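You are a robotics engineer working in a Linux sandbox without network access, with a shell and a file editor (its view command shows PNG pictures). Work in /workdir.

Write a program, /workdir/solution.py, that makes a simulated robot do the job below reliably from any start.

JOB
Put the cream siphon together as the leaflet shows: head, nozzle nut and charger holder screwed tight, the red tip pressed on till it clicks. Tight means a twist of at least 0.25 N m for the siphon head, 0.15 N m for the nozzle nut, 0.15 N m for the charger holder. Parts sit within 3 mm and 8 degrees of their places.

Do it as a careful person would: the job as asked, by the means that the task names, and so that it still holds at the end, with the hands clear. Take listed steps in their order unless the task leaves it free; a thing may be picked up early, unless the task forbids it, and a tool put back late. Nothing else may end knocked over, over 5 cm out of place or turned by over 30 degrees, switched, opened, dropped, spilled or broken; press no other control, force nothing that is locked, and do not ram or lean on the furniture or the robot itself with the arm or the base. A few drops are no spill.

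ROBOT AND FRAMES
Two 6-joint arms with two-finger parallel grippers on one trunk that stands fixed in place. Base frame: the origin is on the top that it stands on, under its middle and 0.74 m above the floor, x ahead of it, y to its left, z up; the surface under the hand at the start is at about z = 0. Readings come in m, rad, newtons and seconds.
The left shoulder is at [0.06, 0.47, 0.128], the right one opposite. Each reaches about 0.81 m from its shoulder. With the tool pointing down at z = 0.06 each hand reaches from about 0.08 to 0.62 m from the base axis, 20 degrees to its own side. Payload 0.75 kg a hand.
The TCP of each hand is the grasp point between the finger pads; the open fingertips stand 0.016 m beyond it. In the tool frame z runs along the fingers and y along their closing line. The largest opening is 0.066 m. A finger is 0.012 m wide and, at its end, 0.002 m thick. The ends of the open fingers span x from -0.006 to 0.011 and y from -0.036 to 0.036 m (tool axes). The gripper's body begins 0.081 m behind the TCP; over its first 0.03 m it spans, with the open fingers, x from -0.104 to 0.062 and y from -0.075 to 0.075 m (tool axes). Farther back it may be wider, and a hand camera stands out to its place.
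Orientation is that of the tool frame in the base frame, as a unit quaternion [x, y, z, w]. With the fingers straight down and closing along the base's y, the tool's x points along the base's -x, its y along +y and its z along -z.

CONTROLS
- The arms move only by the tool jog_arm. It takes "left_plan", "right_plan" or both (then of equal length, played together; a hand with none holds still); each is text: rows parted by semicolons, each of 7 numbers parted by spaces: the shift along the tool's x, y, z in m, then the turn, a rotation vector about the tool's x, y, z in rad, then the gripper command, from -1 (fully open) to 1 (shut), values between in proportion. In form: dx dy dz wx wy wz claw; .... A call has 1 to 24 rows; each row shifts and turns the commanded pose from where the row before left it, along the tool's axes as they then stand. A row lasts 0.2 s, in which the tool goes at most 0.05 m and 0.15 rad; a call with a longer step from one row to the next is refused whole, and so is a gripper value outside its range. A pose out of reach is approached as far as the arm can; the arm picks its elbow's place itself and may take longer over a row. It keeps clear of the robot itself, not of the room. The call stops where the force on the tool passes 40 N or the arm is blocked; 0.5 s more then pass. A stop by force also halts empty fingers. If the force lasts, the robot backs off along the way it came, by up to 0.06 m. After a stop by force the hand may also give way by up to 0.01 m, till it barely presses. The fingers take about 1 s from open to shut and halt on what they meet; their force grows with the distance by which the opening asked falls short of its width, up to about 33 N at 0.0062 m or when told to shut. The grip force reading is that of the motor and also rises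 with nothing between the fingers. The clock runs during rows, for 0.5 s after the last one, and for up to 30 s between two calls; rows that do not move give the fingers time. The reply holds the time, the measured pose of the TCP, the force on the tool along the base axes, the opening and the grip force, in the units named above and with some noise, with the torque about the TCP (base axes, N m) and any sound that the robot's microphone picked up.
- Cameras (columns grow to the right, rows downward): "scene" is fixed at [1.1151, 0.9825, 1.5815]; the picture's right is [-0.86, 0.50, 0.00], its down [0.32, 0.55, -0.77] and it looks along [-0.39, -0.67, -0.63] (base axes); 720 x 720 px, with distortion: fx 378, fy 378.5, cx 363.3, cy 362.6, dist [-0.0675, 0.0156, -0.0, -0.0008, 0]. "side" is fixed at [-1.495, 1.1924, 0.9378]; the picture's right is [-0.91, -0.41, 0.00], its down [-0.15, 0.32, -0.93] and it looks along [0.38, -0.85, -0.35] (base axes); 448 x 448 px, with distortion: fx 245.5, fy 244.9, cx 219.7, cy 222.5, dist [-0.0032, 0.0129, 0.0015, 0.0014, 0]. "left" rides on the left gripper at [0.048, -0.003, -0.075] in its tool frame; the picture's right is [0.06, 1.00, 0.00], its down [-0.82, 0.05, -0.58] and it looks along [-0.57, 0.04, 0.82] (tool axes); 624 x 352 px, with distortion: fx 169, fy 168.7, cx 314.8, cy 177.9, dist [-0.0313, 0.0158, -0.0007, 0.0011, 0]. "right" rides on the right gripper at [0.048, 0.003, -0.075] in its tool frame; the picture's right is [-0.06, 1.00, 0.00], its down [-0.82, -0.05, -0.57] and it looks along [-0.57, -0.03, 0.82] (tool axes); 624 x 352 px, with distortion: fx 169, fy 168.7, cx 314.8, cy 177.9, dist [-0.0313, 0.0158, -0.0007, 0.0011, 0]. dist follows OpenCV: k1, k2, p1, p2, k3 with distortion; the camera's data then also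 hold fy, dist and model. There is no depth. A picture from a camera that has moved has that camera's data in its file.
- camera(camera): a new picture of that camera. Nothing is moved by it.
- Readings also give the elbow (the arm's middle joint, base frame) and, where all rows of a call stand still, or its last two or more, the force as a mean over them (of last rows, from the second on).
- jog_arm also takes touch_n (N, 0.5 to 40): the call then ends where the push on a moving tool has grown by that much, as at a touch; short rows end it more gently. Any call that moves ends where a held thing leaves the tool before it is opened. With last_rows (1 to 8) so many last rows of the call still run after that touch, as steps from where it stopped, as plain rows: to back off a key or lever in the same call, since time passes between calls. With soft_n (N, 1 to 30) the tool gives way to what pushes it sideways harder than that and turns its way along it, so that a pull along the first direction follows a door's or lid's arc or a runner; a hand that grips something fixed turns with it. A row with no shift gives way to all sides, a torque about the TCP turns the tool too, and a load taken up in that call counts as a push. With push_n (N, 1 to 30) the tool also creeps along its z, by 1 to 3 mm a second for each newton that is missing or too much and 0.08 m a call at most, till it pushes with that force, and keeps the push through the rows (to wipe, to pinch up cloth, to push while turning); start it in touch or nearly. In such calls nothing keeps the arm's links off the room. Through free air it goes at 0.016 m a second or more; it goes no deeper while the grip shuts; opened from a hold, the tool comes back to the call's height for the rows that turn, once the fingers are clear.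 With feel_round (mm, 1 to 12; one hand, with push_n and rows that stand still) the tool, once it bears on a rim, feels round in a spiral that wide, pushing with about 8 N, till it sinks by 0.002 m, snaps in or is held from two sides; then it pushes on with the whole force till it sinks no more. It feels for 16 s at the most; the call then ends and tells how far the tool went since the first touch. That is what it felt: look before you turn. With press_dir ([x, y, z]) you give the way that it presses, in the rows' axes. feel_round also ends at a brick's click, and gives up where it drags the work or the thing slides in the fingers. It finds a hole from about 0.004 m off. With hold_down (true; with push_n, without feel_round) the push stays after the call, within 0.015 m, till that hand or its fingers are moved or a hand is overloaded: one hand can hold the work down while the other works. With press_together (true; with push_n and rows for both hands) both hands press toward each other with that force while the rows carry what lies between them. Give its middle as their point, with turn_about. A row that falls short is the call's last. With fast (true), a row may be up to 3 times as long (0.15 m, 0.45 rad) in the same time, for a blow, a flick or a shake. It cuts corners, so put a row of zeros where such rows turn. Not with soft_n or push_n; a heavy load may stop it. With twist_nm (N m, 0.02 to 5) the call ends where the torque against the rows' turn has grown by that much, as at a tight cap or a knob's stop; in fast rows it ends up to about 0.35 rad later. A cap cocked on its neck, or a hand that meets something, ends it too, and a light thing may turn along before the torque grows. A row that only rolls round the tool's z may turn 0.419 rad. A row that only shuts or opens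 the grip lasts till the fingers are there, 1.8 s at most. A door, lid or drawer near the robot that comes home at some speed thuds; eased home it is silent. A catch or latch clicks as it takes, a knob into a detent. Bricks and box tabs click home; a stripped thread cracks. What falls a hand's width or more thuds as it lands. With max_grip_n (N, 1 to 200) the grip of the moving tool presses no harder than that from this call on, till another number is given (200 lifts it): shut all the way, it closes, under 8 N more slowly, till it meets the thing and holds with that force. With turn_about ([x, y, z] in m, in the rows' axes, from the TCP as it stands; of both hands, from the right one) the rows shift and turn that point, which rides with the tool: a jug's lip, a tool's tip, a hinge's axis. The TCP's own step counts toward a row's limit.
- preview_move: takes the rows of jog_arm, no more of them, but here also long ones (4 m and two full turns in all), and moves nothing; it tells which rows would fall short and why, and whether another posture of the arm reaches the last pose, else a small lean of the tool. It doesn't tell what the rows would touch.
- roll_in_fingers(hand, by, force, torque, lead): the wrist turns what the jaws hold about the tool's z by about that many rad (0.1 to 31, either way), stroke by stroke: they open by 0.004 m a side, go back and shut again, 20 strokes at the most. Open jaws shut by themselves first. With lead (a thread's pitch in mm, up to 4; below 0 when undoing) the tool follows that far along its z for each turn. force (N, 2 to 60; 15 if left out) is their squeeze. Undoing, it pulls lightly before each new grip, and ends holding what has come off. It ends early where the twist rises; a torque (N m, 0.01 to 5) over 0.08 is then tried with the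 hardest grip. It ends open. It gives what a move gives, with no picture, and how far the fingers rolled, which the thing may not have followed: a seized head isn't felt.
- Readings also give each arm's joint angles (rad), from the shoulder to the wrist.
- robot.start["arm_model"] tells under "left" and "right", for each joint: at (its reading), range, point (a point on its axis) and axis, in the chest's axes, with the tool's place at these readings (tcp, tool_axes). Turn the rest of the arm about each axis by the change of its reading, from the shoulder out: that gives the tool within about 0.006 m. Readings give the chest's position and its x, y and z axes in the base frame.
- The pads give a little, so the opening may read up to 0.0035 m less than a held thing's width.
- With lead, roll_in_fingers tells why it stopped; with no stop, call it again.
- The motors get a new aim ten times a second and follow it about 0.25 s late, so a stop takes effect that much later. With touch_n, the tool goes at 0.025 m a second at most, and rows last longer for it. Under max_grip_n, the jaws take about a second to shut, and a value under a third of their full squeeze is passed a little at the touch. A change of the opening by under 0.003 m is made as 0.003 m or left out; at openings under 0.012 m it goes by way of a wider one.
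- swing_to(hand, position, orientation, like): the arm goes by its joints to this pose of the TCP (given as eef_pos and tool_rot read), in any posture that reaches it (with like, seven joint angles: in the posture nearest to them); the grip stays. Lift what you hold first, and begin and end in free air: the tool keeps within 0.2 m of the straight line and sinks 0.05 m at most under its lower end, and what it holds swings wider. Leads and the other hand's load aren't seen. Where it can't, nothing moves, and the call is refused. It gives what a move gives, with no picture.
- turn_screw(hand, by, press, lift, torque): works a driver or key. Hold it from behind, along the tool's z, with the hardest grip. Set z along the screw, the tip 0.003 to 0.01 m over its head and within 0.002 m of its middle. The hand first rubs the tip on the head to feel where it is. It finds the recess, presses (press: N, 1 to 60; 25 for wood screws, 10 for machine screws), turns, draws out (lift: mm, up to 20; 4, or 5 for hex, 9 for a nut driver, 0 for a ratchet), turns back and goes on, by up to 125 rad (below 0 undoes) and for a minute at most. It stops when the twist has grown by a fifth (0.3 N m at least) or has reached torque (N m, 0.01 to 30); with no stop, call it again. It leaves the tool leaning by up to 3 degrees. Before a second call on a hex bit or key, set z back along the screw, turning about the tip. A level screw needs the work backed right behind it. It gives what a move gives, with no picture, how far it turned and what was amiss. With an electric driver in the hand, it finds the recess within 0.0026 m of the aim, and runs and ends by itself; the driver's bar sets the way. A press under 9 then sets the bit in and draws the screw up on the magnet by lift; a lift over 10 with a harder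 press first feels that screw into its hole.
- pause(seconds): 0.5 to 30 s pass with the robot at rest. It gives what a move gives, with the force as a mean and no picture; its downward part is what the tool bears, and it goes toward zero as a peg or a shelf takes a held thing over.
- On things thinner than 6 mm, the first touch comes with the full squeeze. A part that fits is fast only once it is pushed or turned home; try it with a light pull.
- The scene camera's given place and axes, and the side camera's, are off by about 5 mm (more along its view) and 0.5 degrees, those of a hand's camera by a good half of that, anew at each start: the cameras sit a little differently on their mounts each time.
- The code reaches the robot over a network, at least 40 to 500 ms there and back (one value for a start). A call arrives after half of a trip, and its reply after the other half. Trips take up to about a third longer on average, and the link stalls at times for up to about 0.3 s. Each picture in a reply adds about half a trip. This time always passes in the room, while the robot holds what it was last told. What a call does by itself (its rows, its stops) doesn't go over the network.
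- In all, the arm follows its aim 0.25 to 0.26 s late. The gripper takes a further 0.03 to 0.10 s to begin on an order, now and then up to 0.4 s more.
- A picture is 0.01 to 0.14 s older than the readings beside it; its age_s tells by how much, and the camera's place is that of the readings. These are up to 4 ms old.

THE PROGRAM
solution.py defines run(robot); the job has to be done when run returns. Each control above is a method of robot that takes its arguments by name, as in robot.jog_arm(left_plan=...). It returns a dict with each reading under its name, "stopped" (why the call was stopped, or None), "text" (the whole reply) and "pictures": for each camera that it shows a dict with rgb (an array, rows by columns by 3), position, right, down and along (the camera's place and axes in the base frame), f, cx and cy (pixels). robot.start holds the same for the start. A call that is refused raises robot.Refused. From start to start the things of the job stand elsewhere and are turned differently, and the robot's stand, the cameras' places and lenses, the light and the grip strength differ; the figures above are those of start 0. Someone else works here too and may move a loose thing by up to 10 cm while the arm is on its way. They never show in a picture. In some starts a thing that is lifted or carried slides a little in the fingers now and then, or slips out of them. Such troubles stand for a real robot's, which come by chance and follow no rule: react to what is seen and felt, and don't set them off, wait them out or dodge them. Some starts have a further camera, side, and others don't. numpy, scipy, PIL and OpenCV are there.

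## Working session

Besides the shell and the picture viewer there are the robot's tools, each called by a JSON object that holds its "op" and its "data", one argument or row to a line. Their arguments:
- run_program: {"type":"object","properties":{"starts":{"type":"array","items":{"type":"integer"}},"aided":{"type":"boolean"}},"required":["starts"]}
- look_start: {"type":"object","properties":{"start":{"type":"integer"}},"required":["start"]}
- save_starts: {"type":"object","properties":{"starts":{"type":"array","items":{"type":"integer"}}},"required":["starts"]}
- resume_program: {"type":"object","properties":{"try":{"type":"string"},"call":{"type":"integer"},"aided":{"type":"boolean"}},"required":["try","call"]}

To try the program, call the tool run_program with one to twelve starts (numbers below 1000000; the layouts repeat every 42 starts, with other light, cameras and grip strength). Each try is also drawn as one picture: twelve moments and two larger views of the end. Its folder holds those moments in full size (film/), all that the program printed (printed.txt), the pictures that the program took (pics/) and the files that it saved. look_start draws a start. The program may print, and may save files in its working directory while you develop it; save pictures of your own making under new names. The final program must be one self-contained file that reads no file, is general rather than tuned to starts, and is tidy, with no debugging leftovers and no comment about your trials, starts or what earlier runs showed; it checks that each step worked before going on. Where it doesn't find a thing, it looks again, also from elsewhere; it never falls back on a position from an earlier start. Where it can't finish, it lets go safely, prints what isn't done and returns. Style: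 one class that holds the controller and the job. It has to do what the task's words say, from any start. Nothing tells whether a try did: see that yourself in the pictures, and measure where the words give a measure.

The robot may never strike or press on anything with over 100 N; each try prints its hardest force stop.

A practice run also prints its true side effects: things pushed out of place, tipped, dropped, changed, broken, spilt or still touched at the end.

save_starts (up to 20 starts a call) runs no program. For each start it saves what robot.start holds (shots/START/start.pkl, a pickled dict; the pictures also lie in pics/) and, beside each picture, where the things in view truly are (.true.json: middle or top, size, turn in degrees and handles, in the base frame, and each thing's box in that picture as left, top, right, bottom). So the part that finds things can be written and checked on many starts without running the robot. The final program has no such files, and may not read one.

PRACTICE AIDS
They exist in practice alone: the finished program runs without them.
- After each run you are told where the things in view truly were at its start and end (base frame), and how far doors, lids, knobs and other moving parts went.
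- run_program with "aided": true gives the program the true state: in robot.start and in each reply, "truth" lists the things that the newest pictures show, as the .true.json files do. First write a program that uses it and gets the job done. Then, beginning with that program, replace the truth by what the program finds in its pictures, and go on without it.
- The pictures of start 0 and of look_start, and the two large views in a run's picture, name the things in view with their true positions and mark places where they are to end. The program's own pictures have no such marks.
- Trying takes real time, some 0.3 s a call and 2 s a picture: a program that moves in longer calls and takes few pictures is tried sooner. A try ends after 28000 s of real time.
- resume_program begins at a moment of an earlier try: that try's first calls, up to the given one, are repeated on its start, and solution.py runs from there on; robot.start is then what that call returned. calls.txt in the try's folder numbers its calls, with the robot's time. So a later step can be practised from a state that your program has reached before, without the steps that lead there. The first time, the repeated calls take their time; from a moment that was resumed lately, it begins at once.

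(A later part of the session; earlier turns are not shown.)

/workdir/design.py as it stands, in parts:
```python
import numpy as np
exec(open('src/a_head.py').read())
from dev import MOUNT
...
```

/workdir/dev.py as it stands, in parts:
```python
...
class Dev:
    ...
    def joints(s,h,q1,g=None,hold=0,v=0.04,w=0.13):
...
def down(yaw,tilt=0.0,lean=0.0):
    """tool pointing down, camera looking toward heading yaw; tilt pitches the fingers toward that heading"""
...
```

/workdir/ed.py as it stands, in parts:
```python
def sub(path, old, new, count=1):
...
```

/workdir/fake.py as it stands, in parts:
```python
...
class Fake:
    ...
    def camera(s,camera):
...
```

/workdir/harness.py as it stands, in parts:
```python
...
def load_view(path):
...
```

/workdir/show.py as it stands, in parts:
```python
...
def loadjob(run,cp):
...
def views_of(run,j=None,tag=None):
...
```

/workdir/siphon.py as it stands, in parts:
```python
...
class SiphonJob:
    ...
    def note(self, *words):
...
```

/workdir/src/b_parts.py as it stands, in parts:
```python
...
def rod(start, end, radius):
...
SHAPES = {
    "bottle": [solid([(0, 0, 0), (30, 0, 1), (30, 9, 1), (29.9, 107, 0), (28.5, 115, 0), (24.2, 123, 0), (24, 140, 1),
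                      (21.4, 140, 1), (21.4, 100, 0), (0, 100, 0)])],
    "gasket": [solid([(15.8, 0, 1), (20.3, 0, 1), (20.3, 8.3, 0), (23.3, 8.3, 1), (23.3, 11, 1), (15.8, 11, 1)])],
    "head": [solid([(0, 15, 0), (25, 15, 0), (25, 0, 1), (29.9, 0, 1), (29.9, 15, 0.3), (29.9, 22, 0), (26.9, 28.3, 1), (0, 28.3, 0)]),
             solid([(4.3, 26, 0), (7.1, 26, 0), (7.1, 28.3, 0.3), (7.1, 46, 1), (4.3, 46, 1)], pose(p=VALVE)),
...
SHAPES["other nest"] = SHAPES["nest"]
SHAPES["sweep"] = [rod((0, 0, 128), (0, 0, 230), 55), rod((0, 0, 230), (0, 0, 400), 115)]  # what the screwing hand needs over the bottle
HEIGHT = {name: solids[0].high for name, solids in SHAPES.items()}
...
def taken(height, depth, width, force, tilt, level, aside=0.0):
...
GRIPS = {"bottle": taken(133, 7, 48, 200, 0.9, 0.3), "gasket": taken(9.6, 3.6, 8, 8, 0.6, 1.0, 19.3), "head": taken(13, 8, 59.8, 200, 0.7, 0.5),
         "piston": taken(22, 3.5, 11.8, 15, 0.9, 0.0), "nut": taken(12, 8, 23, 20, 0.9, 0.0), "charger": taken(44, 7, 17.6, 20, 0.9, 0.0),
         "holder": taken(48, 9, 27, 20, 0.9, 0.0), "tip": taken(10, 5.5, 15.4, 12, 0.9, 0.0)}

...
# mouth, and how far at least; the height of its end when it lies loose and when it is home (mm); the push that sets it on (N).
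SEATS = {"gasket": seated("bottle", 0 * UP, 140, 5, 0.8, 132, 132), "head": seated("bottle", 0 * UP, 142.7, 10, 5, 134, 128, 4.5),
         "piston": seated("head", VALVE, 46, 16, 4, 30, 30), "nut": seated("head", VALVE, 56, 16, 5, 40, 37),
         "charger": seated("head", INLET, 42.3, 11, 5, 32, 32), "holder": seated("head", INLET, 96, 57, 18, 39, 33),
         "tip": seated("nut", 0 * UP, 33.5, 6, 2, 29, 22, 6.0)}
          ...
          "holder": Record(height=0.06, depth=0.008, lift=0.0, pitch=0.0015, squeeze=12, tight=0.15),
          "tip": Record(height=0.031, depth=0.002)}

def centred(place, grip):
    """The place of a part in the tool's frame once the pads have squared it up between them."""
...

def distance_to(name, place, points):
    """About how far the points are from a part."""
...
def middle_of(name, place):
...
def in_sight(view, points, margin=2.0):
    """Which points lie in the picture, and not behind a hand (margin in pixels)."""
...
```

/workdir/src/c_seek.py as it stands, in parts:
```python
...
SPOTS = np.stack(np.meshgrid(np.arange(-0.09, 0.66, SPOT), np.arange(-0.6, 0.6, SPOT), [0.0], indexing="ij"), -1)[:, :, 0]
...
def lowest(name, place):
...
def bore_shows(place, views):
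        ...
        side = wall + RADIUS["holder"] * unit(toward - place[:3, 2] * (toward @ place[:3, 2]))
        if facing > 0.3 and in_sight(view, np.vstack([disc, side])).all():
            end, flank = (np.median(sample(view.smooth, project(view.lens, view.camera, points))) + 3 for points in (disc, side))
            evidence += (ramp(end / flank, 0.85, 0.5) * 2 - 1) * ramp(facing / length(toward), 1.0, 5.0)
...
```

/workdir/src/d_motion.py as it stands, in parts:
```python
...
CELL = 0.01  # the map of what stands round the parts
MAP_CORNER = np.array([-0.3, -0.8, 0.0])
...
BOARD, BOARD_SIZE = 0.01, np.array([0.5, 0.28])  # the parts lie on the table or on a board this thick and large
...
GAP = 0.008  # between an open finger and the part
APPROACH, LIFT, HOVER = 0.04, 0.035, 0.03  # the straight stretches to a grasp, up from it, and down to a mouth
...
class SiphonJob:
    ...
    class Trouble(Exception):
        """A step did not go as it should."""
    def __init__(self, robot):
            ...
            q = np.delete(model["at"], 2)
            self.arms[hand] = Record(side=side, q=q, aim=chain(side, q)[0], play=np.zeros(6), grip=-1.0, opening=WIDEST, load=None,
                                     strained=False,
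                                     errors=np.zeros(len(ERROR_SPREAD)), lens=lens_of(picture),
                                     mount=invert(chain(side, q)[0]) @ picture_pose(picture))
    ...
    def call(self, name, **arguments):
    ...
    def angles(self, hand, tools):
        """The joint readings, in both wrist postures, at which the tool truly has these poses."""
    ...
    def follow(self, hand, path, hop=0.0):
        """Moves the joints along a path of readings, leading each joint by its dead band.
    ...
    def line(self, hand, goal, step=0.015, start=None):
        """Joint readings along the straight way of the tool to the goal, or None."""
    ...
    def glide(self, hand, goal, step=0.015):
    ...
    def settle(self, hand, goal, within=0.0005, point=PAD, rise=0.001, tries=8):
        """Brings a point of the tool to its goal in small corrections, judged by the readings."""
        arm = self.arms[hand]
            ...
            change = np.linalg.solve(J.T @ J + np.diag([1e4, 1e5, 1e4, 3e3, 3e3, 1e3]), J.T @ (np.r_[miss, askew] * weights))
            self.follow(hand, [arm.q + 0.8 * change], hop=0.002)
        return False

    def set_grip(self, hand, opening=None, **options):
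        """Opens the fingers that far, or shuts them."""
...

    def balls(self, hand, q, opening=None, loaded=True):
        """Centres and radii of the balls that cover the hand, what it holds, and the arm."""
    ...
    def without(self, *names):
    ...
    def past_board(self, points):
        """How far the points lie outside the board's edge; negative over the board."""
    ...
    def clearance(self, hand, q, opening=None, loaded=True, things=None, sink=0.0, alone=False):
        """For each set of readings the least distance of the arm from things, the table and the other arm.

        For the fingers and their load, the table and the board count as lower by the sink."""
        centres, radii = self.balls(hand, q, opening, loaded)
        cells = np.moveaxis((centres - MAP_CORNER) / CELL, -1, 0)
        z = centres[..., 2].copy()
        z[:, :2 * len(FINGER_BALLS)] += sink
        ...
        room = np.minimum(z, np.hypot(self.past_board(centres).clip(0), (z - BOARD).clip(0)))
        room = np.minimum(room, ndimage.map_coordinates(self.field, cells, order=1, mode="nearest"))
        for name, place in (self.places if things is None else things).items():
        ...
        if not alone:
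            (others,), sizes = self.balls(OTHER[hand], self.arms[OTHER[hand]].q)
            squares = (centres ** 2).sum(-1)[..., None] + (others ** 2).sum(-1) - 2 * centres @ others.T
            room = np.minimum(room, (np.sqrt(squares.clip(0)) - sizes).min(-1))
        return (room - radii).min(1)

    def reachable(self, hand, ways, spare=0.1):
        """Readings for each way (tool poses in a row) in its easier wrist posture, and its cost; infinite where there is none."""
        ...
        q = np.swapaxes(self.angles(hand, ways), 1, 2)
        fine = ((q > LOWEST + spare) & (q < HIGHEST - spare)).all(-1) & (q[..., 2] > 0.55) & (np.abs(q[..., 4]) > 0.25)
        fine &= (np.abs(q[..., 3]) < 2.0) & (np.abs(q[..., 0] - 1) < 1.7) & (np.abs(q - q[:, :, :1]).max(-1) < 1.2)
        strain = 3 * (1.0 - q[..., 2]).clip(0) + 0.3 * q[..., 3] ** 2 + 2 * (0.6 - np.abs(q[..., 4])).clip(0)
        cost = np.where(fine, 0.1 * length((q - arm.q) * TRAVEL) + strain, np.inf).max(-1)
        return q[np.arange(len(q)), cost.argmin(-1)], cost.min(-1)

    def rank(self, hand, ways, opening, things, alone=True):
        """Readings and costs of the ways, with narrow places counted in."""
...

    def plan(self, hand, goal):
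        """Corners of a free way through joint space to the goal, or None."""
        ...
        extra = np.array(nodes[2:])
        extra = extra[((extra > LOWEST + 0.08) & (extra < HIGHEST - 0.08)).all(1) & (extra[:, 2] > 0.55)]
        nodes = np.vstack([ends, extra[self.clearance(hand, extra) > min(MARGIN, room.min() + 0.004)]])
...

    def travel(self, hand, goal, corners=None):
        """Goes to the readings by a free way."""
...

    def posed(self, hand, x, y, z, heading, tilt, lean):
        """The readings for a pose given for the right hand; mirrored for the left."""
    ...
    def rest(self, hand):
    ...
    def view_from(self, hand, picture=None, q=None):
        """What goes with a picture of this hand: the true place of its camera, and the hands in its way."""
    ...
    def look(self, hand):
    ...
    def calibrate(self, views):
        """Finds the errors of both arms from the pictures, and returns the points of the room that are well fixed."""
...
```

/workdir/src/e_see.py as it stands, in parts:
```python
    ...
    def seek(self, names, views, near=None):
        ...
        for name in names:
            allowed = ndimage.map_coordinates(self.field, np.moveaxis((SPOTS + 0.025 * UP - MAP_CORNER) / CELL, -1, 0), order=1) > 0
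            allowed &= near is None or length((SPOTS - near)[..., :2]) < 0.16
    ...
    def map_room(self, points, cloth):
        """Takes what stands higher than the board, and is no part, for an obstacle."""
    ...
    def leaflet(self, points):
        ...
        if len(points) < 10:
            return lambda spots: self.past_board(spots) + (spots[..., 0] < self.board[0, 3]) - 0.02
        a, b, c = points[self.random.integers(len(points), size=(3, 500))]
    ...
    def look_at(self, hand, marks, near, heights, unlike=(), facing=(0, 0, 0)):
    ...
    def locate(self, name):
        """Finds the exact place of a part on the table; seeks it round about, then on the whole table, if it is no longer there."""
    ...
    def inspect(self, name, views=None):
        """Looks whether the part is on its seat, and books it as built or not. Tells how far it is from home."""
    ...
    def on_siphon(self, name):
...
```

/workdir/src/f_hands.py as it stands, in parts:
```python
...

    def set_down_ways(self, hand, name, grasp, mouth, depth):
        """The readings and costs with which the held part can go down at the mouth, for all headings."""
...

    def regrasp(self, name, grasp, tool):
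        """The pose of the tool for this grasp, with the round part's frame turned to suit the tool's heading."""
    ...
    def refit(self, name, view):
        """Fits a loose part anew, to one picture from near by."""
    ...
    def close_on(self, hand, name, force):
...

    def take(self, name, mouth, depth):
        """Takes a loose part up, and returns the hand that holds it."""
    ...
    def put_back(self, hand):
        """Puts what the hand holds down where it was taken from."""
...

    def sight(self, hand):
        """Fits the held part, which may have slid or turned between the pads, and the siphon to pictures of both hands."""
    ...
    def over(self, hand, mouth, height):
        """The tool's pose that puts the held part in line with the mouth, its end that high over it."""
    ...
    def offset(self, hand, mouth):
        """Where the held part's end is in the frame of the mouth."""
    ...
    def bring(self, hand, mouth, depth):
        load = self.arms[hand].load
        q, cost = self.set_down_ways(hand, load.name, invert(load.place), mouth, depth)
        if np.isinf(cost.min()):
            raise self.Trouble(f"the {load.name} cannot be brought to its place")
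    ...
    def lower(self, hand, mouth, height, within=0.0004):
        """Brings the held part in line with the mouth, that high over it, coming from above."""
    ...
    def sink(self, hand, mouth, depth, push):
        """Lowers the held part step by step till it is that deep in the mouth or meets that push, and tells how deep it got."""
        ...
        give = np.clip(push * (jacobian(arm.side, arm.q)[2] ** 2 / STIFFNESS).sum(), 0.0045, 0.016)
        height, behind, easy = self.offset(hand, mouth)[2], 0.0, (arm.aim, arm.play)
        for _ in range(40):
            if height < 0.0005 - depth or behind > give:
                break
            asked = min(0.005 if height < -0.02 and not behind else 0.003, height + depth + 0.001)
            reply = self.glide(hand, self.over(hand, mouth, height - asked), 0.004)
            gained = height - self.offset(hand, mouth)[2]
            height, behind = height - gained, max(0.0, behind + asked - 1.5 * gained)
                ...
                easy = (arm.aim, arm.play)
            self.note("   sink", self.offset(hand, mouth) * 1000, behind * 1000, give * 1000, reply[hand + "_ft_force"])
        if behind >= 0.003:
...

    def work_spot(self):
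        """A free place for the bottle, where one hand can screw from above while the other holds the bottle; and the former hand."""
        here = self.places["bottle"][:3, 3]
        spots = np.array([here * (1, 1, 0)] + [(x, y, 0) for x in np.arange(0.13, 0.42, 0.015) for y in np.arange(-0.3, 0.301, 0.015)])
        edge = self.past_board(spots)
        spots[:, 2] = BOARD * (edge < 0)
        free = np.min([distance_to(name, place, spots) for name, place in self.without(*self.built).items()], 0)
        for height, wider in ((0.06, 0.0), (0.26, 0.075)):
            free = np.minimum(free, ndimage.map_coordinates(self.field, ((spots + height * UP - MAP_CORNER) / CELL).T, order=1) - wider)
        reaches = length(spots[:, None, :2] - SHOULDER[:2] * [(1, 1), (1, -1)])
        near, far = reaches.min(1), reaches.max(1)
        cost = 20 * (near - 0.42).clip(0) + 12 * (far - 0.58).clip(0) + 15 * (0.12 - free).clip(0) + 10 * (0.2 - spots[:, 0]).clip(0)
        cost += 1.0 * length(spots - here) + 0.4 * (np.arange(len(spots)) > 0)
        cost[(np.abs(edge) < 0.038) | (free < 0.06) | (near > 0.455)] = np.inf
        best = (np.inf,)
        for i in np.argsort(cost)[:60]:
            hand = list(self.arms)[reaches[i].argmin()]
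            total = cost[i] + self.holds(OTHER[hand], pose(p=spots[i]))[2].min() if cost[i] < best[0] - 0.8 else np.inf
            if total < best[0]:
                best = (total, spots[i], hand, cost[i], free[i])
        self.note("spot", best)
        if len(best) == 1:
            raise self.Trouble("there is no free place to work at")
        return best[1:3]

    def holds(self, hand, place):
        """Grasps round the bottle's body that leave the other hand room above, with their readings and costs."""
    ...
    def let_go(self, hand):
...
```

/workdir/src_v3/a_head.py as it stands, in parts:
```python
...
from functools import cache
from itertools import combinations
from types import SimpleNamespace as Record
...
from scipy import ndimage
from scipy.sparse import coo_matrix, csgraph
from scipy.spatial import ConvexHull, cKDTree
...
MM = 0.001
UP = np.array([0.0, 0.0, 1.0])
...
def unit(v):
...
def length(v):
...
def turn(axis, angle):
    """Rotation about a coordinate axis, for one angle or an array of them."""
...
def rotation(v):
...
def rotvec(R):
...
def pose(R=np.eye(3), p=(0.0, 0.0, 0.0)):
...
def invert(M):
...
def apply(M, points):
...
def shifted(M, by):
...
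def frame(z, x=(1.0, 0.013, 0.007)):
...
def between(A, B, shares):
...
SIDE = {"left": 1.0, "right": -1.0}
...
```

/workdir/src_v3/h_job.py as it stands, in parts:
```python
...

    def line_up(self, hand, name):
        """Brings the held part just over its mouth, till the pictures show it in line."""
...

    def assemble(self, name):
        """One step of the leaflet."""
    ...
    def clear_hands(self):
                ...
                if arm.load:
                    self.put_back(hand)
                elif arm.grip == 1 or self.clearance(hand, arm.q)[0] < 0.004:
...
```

```bash
cd /workdir; python - <<'EOF'
from ed import *
sub('src/e_see.py','return lambda spots: self.past_board(spots) + (spots[..., 0] < self.board[0, 3]) - 0.02','return lambda spots: np.ones(spots.shape[:-1])')
# ---- parts
sub('src/b_parts.py','''SHAPES["sweep"] =''','''SHAPES["siphon"] = [rod((0, 0, 0), (0, 0, 225), 32)]  # about the room that it takes when put together
SHAPES["sweep"] =''')
sub('src/b_parts.py','''taken(22, 3.5, 11.8, 15, 0.9, 0.0), "nut": taken(12, 8, 23, 20, 0.9, 0.0), "charger": taken(44, 7, 17.6, 20, 0.9, 0.0),
         "holder": taken(48, 9, 27, 20,''','''taken(22, 3.5, 11.8, 28, 0.9, 0.0), "nut": taken(12, 8, 23, 28, 0.9, 0.0), "charger": taken(44, 7, 17.6, 28, 0.9, 0.0),
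         "holder": taken(48, 9, 27, 28,''')
sub('src/b_parts.py','140, 5, 0.8, 132, 132)','140, 5, 2.4, 132, 132)')
sub('src/b_parts.py','Record(height=0.031, depth=0.002)','Record(height=0.029, depth=0.002)')
between('src/c_seek.py','        if facing > 0.3 and in_sight','            end, flank','''        side = side[in_sight(view, side)]
        if facing > 0.3 and len(side) > 1 and in_sight(view, disc).all():
''')
# ---- motion
sub('src/d_motion.py','''load=None,
                                     strained=False,
                                     errors''','''load=None,
                                     strained=False, ahead=np.zeros((0, 6)), errors''')
sub('src/d_motion.py','''            self.follow(hand, [arm.q + 0.8 * change], hop=0.002)
''','''            if self.follow(hand, [arm.q + 0.8 * change], hop=0.002)[hand + "_ft_force"][2] > 12 and miss[2] < 0:
                break
''')
sub('src/d_motion.py','"""Brings a point of the tool to its goal in small corrections, judged by the readings."""','"""Brings a point of the tool to its goal in small corrections, judged by the readings, unless it bears on something."""')
sub('src/d_motion.py','''            (others,), sizes = self.balls(OTHER[hand], self.arms[OTHER[hand]].q)
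            squares = (centres ** 2).sum(-1)[..., None] + (others ** 2).sum(-1) - 2 * centres @ others.T
            room = np.minimum(room, (np.sqrt(squares.clip(0)) - sizes).min(-1))
''','''            other = self.arms[OTHER[hand]]
            stations, sizes = self.balls(OTHER[hand], np.vstack([other.q, other.ahead]))
            for others in stations:
                squares = (centres ** 2).sum(-1)[..., None] + (others ** 2).sum(-1) - 2 * centres @ others.T
                room = np.minimum(room, (np.sqrt(squares.clip(0)) - sizes).min(-1))
''')
sub('src/d_motion.py','the table and the other arm.\n','the table and the other arm, now and on its way ahead.\n')
between('src/d_motion.py','    def rank(','    def plan(','''    def rank(self, hand, ways, opening, things, graze=0.0):
        """Readings and costs of the ways, with narrow places counted in. The hand may graze things that deep."""
        q, cost = self.reachable(hand, ways)
        fine = np.isfinite(cost)
        if fine.any():
            room = self.clearance(hand, q[fine].reshape(-1, 6), opening, False, things, 0.003, True).reshape(fine.sum(), -1) + graze
            cost[fine] += np.where(room.min(1) > 0, (0.012 / (room.clip(0) + 0.002)).mean(1), np.inf)
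        return q, cost

''')
sub('src/d_motion.py','.all(1) & (extra[:, 2] > 0.55)]','.all(1) & (extra[:, 2] > 0.55) & (np.abs(extra[:, 4]) > BENT)]')
sub('src/d_motion.py','(np.abs(q[..., 4]) > 0.25)','(np.abs(q[..., 4]) > BENT)')
sub('src/d_motion.py','2 * (0.6 - np.abs(q[..., 4])).clip(0)\n','2 * (0.6 - np.abs(q[..., 4])).clip(0) + 0.3 * (q[..., 4] < 0)\n')
sub('src/a_head.py','PLAY = ','BENT = 0.25  # with less of a bend in the wrist, its two rolls cannot be told apart\nPLAY = ')
between('src/d_motion.py','    def travel(','    def posed(','''    def stretch(self, hand, start, end):
        """Readings from the start to the end, about a row apart and closer at both ends."""
        arm = self.arms[hand]
        tools = chain(arm.side, np.linspace(start, end, 12))[0]
        steps = invert(tools[:-1]) @ tools[1:]
        rows = 11 * max(length(steps[:, :3, 3]).max() / 0.042, length(rotvec(steps[:, :3, :3])).max() / 0.135)
        count = int(rows * (1.3 if arm.load else 1)) + 1
        return list(start + np.outer(np.r_[0.35, np.arange(1, count), count - 0.35, count] / count, end - start))

    def travel(self, hand, goal, corners=None):
        """Goes to the readings by a free way. Where the wrist passes through straight, the arm is swung by its joints."""
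        arm = self.arms[hand]
        corners = corners or self.plan(hand, goal)
        if corners is None:
            raise self.Trouble(f"no free way for the {hand} arm")
        if arm.strained:
            self.swing(hand, arm.q)
        path = []
        for a, b in zip([arm.q, *corners], corners):
            if a[4] * b[4] < 0:
                shares = (np.array([-BENT, BENT]) + abs(a[4])) / abs(a[4] - b[4])
                before, after = a + np.outer(shares.clip(0, 1), b - a)
                self.follow(hand, path + self.stretch(hand, a, before))
                path, a = [], after if self.swing(hand, after) else before
                self.note("   crossed", a is after, np.abs(arm.q - after).max())
            path += self.stretch(hand, a, b)
        self.follow(hand, path)
        if np.abs(arm.q - goal).max() > 0.15:
            arm.strained = True
            raise self.Trouble(f"the {hand} arm is not in the posture that was planned")

    def swing(self, hand, q):
        """Sets the commanded pose anew, to that of these joint angles. Tells whether the robot did so."""
        arm = self.arms[hand]
        aim = chain(arm.side, q)[0]
        with suppress(self.robot.Refused):
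            self.call("swing_to", hand=hand, position=aim[:3, 3].tolist(), orientation=Rotation.from_matrix(aim[:3, :3]).as_quat().tolist(),
                      like=np.insert(q, 2, 0.0).tolist())
            arm.aim, arm.play, arm.strained = aim, np.clip(q - arm.q, -PLAY, PLAY), False
        return arm.aim is aim

''')
# ---- grasps
between('src/f_hands.py','    def set_down_ways','    def regrasp','''    def set_down_ways(self, hand, name, grasp, mouth, depth, things):
        """The readings and costs with which the held part can go down at the mouth, for all headings."""
        spins = pose(turn(2, np.linspace(-np.pi, np.pi, 72, endpoint=False)))
        levels = pose(p=np.outer([HOVER, 0, -depth], UP))
        ways = mouth @ levels @ spins[:, None] @ grasp
        extras = [ways[:, -1] @ pose(p=(0, 0, -0.03))] + [mouth @ spins @ slanted(-grasp[:3, 3], 1.0) @ grasp] * (name == "gasket")
        return self.rank(hand, np.concatenate([ways, np.stack(extras, 1)], 1), GRIPS[name].width + 0.008, things)

    def best_grasp(self, name, things, mouth=None, depth=0.0, narrow=False):
        """How a loose part is best taken, with a narrow and shallow grasp if asked, so that it can go that deep into a mouth; or None."""
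        place, grip = self.places[name], GRIPS[name]
        up = place[2, :3]
        if up[2] > 0.6:
            headings, tilts = np.linspace(-np.pi, np.pi, 48, endpoint=False), np.linspace(-0.2, grip.tilt + 0.3 * narrow, 6 + 2 * narrow)
        else:
            leans = np.arange(-5, 6) * 0.11 if narrow else [-0.15, 0, 0.15]
            headings, tilts = np.arctan2(-up[1], -up[0]) + np.add.outer([0, np.pi], leans).ravel(), np.arange(0.95 - 0.2 * narrow, 2, 0.2)
            tilts = np.r_[tilts, -tilts]
        if name == "head":
            headings = headings[np.abs(np.cos(headings)) > 0.75]
        opening = min(WIDEST, grip.width + (0.8 if narrow else 2) * GAP)
        best = Record(cost=np.inf)
        for hand, tilt in product(self.arms, tilts):
            grasps = self.grasps(name, headings, tilt, depth=min(grip.depth, 0.005) if narrow else None)
            ways = place @ grasps[:, None] @ pose(p=np.outer([-APPROACH, -APPROACH / 2, 0], UP))
            ways = np.concatenate([ways, shifted(ways[:, -1:], LIFT * UP)], 1)
            q, cost = self.rank(hand, ways, opening, things, 0.003 * narrow)
            cost += 4 * np.abs(ways[:, 0, 2, 1]) + 0.5 * (1 + ways[:, 0, 2, 2]) + 1.5 * (tilt < -0.5) + grip.level * abs(tilt)
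            i = cost.argmin()
            if cost[i] < best.cost and mouth is not None:
                cost[i] += self.set_down_ways(hand, name, grasps[i], mouth, depth, things)[1].min()
            if cost[i] < best.cost:
                best = Record(cost=cost[i], hand=hand, grasp=grasps[i], q=q[i, 0], opening=opening)
        return best if np.isfinite(best.cost) else None

''')
sub('src/a_head.py','from itertools import combinations','from itertools import combinations, product')
sub('src/a_head.py','import coo_matrix, csgraph','import csgraph')
between('src/f_hands.py','    def take(','    def sight(','''    def above_ground(self, hand, tool):
        """The tool's pose, raised as far as it takes to keep the fingertips off the board and the table."""
        half = self.arms[hand].opening / 2 + 0.002
        tips = apply(tool, list(product((-0.0025, 0.009), (-half, half), (FINGERTIP,))))
        return shifted(tool, max(0.0, (BOARD * (self.past_board(tips) < 0) + 0.002 - tips[:, 2]).max()) * UP)

    def take(self, name, mouth=None, depth=0.0):
        """Takes a loose part up, and returns the hand that holds it. If it cannot go to the mouth from where it lies, it is first laid elsewhere."""
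        way = self.best_grasp(name, self.without(name), mouth, depth) or self.best_grasp(name, self.without(name), mouth, depth, True)
        if not way:
            if mouth is not None:
                self.put_aside(self.take(name))
            raise self.Trouble(f"no hand can take the {name} as it lies and bring it to its place")
        hand, grip = way.hand, GRIPS[name]
        self.note("grasp", name, hand, "cost", way.cost, "tilt", np.arctan2(-way.grasp[2, 0], -way.grasp[2, 2]), way.q.round(2), way.opening)
        self.rest(OTHER[hand])
        self.set_grip(hand, way.opening, max_grip_n=200)
        self.travel(hand, way.q)
        for back in (0.6 * APPROACH, 0):
            self.refit(name, self.look(hand))
            goal = self.above_ground(hand, self.regrasp(name, way.grasp, self.tool(hand))) @ pose(p=(0, 0, -back))
            self.glide(hand, goal, 0.006)
            self.settle(hand, goal, 0.0015 if back else 0.0008, rise=0.003 if back else 0.001)
        tool, lift = self.tool(hand), LIFT + depth * self.on_siphon(name)
        self.close_on(hand, name, grip.force)
        self.arms[hand].load = Record(name=name, place=centred(invert(tool) @ self.places.pop(name), grip), taken_at=tool)
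        self.glide(hand, shifted(tool, lift * UP), 0.006)
        return hand

    def free_spots(self, *leaving):
        """Level spots on the board and the table, and how far each is from the nearest thing but those that are leaving."""
        spots = np.array(list(product(np.arange(0.13, 0.42, 0.015), np.arange(-0.3, 0.301, 0.015), [0.0])))
        spots = np.vstack([self.places[name][:3, 3] for name in leaving[:1]] + [spots])
        spots = spots[np.abs(self.past_board(spots)) > 0.038]
        spots[:, 2] = BOARD * (self.past_board(spots) < 0)
        free = [distance_to(name, place, spots) for name, place in self.without(*leaving).items()]
        return spots, np.min(free + [self.from_relief(spots + 0.06 * UP), self.from_relief(spots + 0.26 * UP) - 0.075], 0)

    def put_aside(self, hand):
        """Puts what the hand holds down on a free spot, standing or lying as it was found."""
        load = self.arms[hand].load
        if load.name in SEATS:
            *aside, height = self.offset(hand, self.seat(load.name))
            if length(aside) < 0.02 and height < HOVER:
                self.glide(hand, shifted(self.tool(hand), (HOVER - height) * UP), 0.005)
        R = (load.taken_at @ load.place)[:3, :3]
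        R = frame(R[:, 2] * ((0, 0, 1) if abs(R[2, 2]) > 0.6 else (1, 1, 0)), R[:, 0])
        resting = pose(R, -R[:, 2] * HEIGHT[load.name] / 2)
        resting = shifted(resting, -lowest(load.name, resting) * UP)
        spots, free = self.free_spots()
        for spot in spots[np.argsort(length(spots - (0.27, 0.1 * SIDE[hand], 0)) - 5 * free.clip(max=0.11))[:80:4]]:
            q, cost = self.set_down_ways(hand, load.name, resting @ invert(load.place), pose(p=spot), 0.0, self.places)
            if np.isfinite(cost.min()):
                self.travel(hand, q[cost.argmin(), 0])
                goal = self.above_ground(hand, true_tool(SIDE[hand], self.arms[hand].errors, q[cost.argmin(), 1]))
                self.glide(hand, shifted(goal, 0.003 * UP), 0.005)
                self.settle(hand, goal, 0.002, tries=5)
                return self.let_go(hand)
        raise self.Trouble(f"there is no free spot for the {load.name}")

''')
sub('src/f_hands.py','invert(load.place), mouth, depth)\n','invert(load.place), mouth, depth, self.places)\n')
sub('src/h_job.py','self.put_back(hand)','self.put_aside(hand)')
sub('src/d_motion.py','''    def balls(self''','''    def from_relief(self, points):
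        return ndimage.map_coordinates(self.field, np.moveaxis((points - MAP_CORNER) / CELL, -1, 0), order=1, mode="nearest")

    def balls(self''')
sub('src/d_motion.py','''        cells = np.moveaxis((centres - MAP_CORNER) / CELL, -1, 0)
''','')
sub('src/d_motion.py','ndimage.map_coordinates(self.field, cells, order=1, mode="nearest")','self.from_relief(centres)')
sub('src/e_see.py','ndimage.map_coordinates(self.field, np.moveaxis((SPOTS + 0.025 * UP - MAP_CORNER) / CELL, -1, 0), order=1) > 0','self.from_relief(SPOTS + 0.015 * UP) > 0.002')
between('src/f_hands.py','    def work_spot','    def holds','''    def work_spot(self):
        """A free place for the bottle, where one hand can screw from above while the other holds the bottle; and the former hand."""
        spots, free = self.free_spots(*self.built)
        reaches = length(spots[:, None, :2] - SHOULDER[:2] * [(1, 1), (1, -1)])
        near, far, moves = reaches.min(1), reaches.max(1), length((spots - self.places["bottle"][:3, 3])[:, :2])
        cost = 20 * (near - 0.42).clip(0) + 12 * (far - 0.58).clip(0) + 15 * (0.12 - free).clip(0) + 10 * (0.2 - spots[:, 0]).clip(0)
        cost += np.where((free < 0.06) | (near > 0.455), np.inf, moves + 0.4 * (moves > 0))
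        best = (np.inf,)
        for i in np.argsort(cost)[:60]:
            hand = list(self.arms)[reaches[i].argmin()]
            total = cost[i] + self.holds(OTHER[hand], pose(p=spots[i]))[2].min() if cost[i] < best[0] - 1.0 else np.inf
            if total < best[0] - 0.1:
                best = min(best, (total + 2 * self.hindered(spots[i]), i, hand))
        if len(best) == 1:
            raise self.Trouble("there is no free place to work at")
        self.note("spot", best, spots[best[1]], cost[best[1]], free[best[1]])
        return spots[best[1]], best[2]

    def hindered(self, spot):
        """How many of the parts near a spot will be hard to take once the siphon stands there."""
        near = [name for name, place in self.without(*self.built).items() if name in SEATS and length(middle_of(name, place) - spot) < 0.17]
        top = pose(p=spot + (HEIGHT["siphon"] + 0.01) * UP)
        return sum(not self.best_grasp(name, {**self.without(name, *self.built), "siphon": pose(p=spot)}, top) for name in near)

''')
sub('src/b_parts.py','def distance_to','''def slanted(toward, share, ahead=-0.0025):
    """A frame in a mouth in which a ring's edge dips, by a share of the full slant, on the side that it is toward."""
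    toward = unit(toward * (1, 1, 0))
    return pose(rotation(0.2 * share * np.cross(UP, toward)), ahead * toward)


def distance_to''')
# ---- sink
sub('src/f_hands.py','''        height, behind, easy = self.offset(hand, mouth)[2], 0.0, (arm.aim, arm.play)
        for _ in range(40):
            if height < 0.0005 - depth or behind > give:
                break
''','''        height, behind, easy, felt = self.offset(hand, mouth)[2], 0.0, (arm.aim, arm.play), [2.0]
        for _ in range(40):
            if height < 0.0005 - depth or behind > give or felt[-1] > np.median(felt) + 2.5 * push:
                break
''')
sub('src/f_hands.py','''            reply = self.glide(hand, self.over(hand, mouth, height - asked), 0.004)
''','''            felt.append(self.glide(hand, self.over(hand, mouth, height - asked), 0.004)[hand + "_ft_force"][2])
''')
sub('src/f_hands.py','give * 1000, reply[hand + "_ft_force"])','give * 1000, felt[-1])')
# ---- put on
between('src/h_job.py','    def line_up','    def assemble','''    def watch(self, hand, name, placed=False):
        """Sets the other hand's camera to see the held part and its mouth from the side, clear of the way down."""
        arm, watcher, mouth = self.arms[hand], OTHER[hand], self.seat(name)
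        stations = [self.over(hand, mouth @ self.entry(hand, name), 0.0), self.over(hand, mouth, -SEATS[name].depth)]
        ahead = np.array([nearest(q, arm.q) for q in self.angles(hand, np.array(stations + [stations[1] @ pose(p=-APPROACH * UP)]))])
        arm.ahead = ahead[np.isfinite(ahead).all(1)]
        try:
            if not placed or self.clearance(watcher, self.arms[watcher].q, things={})[0] < 0.012:
                marks = apply(mouth, np.outer([-0.015, 0, HOVER], UP))
                unlike = [self.view_from(hand).camera[:3, 3], mouth[:3, 3] + np.cross(self.tool(hand)[:3, 1], UP)]
                if not self.look_at(watcher, marks, 0.11, (0.15, 0.6), unlike):
                    raise self.Trouble(f"the seat of the {name} cannot be watched")
        finally:
            arm.ahead = ahead[:0]

    def entry(self, hand, name, share=1.0, **ahead):
        """How the held part enters its mouth: straight, but for the gasket, which goes in with its far edge first."""
        toward = -apply(invert(self.seat(name)) @ self.over(hand, self.seat(name), 0.0), PAD)
        return slanted(toward, share, **ahead) if name == "gasket" else np.eye(4)

    def line_up(self, hand, name):
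        """Brings the held part just over its mouth, till the pictures show it in line."""
        for allowed in np.array([0.5, 0.5, 0.5, 0.7, 0.9, 1.2, 1.5]) * MM * (1 if name == "piston" else 1.4):
            self.sight(hand)
            mouth = self.seat(name) @ self.entry(hand, name)
            *aside, height = self.offset(hand, mouth)
            self.note("offset", self.offset(hand, mouth) * 1000, (self.tool(hand) @ self.arms[hand].load.place)[:2, 2])
            if length(aside) < allowed and height < 0.006:
                return mouth
            self.watch(hand, name, placed=True)
            high = height > 0.014 or length(aside) > 0.004
            self.lower(hand, mouth, 0.01 if high else 0.0035, 0.002 if high else 0.8 * allowed)
        raise self.Trouble(f"the {name} does not come in line with its seat")

    def level(self, hand, name):
        """Levels the ring whose far edge is in the mouth, with that edge against the wall."""
        for share, ahead, height in ((1.0, 1.0, -2.0), (0.65, 1.5, -3.0), (0.3, 1.5, -3.5), (0.0, 1.0, -4.0)):
            reply = self.glide(hand, self.over(hand, self.seat(name) @ self.entry(hand, name, share, ahead=ahead * MM), height * MM), 0.003)
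            self.note("   level", self.offset(hand, self.seat(name)) * 1000, reply[hand + "_ft_force"])

    def put_on(self, name):
        """Takes a part up and sets it on its seat, while the other hand watches from the side."""
        seat = SEATS[name]
        if not self.on_siphon(name):
            self.locate(name)
        hand = self.take(name, self.seat(name), seat.depth)
        self.driven.discard(name)
        self.bring(hand, self.seat(name), seat.depth)
        self.watch(hand, name)
        for peck in range(8 if name == "piston" else 4):
            aside = 0.0006 * (peck > 1) * turn(2, 2.4 * peck)[0]
            mouth = self.line_up(hand, name)
            if name == "gasket":
                self.sink(hand, mouth, 0.0015, seat.push)
                self.level(hand, name)
            depth = self.sink(hand, shifted(self.seat(name), aside), seat.depth, seat.push)
            self.note("sunk", depth * 1000)
            if depth > seat.entered:
                break
            self.glide(hand, self.over(hand, self.seat(name), 0.009), 0.004)
        else:
            raise self.Trouble(f"the {name} does not go onto its seat")
        self.let_go(hand)
        if np.isinf(self.inspect(name, [self.look(hand), self.look(OTHER[hand])])):
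            raise self.Trouble(f"the {name} does not sit right")

''')
EOF
./build.sh; cat > t44.py <<'EOF'
from show import *
import sys
for run,part,n in (('024_start5','holder',766),('024_start6','holder',640),('024_start13','nut',400)):
    j=loadjob('runs/'+run,'before_'+part); N=sorted(int(f[-8:-4]) for f in glob.glob('runs/'+run+'/views/*.pkl')); n=[k for k in N if k>=n][0]
    for a in j.arms.values(): a.ahead=np.zeros((0,6))
    V=views_of('runs/'+run,None,'survey'); E={h:a.errors for h,a in j.arms.items()}; pts=j.calibrate(V); pts+=(E['left']-j.arms['left'].errors)[12:15]
    for h in E: j.arms[h].errors=E[h]
    P=j.places; j.places=loadjob('runs/'+run,'before_bottle').places; j.map_room(pts,np.zeros(SPOTS.shape[:2],bool)); B=j.built; j.built={'bottle':0}
    t=time.time(); j.work_spot(); print(time.time()-t); j.built=B
    j.places=load_view('runs/%s/views/%04d.pkl'%(run,n)).places; print(middle_of(part,j.places[part]),j.places['bottle'][:3,3])
    for mouth in (j.seat(part),None):
      for narrow in (False,True):
        t=time.time(); w=j.best_grasp(part,j.without(part),mouth,SEATS[part].depth,narrow)
        print(run,mouth is not None,narrow,w and (round(w.cost,2),w.hand,w.q.round(2),(j.places[part]@w.grasp)[2,:3].round(2)),round(time.time()-t,2))
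EOF
python t44.py | grep -v calibrated
```

```text
leaflet 140 [0.55   0.129  0.1231] [-0.8621 -0.0785  0.5007] [ 0.0907 -0.9959  0.    ] [-0.2339  0.141 ] 0.2326
relief 1
spot (np.float64(3.1073079181151098), np.int64(191), 'left') [0.265 0.105 0.01 ] 1.94 0.06113
0.3798949718475342
[ 0.4822 -0.0045  0.009 ] [0.2615 0.0975 0.0104]
024_start5 True False None 0.02
024_start5 True True (np.float64(4.99), 'left', array([ 0.98,  0.79,  1.  , -0.41,  0.94, -0.36]), array([-0.19,  0.43, -0.89])) 0.09
024_start5 False False None 0.02
024_start5 False True (np.float64(3.27), 'left', array([ 0.93,  0.67,  1.28, -0.28,  0.6 , -0.48]), array([-0.36,  0.43, -0.83])) 0.05
leaflet 162 [ 0.5367 -0.1198  0.1309] [-0.8636  0.0147  0.5039] [ 0.017   0.9999 -0.    ] [-0.2647  0.1061] 0.2346
relief 7
spot (np.float64(3.6591994719076064), np.int64(248), 'left') [0.295 0.15  0.01 ] 2.54 0.06154
0.668292760848999
[ 0.3321 -0.2035  0.0231] [ 0.3082 -0.0886  0.011 ]
024_start6 True False None 0.03
024_start6 True True (np.float64(2.35), 'right', array([ 0.56,  0.13,  2.  ,  0.5 ,  0.93, -1.46]), array([-0.37, -0.  , -0.93])) 0.11
024_start6 False False None 0.03
024_start6 False True (np.float64(1.12), 'right', array([ 0.56,  0.13,  2.  ,  0.5 ,  0.93, -1.46]), array([-0.37, -0.  , -0.93])) 0.07
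leaflet 106 [ 0.5158 -0.172   0.1354] [-0.8632  0.0438  0.5029] [ 0.0507  0.9987 -0.    ] [-0.2904  0.0681] 0.2407
relief 6
spot (np.float64(2.8513222176183124), np.int64(38), 'right') [ 0.175 -0.06   0.01 ] 1.724 0.07101
0.347247838973999
[ 0.1651 -0.1568  0.0216] [ 0.1908 -0.0592  0.0097]
024_start13 True False (np.float64(3.54), 'right', array([0.86, 0.27, 1.96, 0.57, 1.28, 0.59]), array([ 0.58,  0.15, -0.8 ])) 0.05
024_start13 True True (np.float64(2.21), 'right', array([0.84, 0.45, 1.77, 0.58, 1.53, 0.67]), array([ 0.73,  0.  , -0.68])) 0.13
024_start13 False False (np.float64(1.26), 'right', array([ 1.54,  0.04,  2.14, -0.46,  0.99,  1.84]), array([-0.37,  0.  , -0.93])) 0.03
024_start13 False True (np.float64(1.0), 'right', array([ 1.55,  0.04,  2.14, -0.46,  1.  ,  1.84]), array([-0.37,  0.  , -0.93])) 0.08
```

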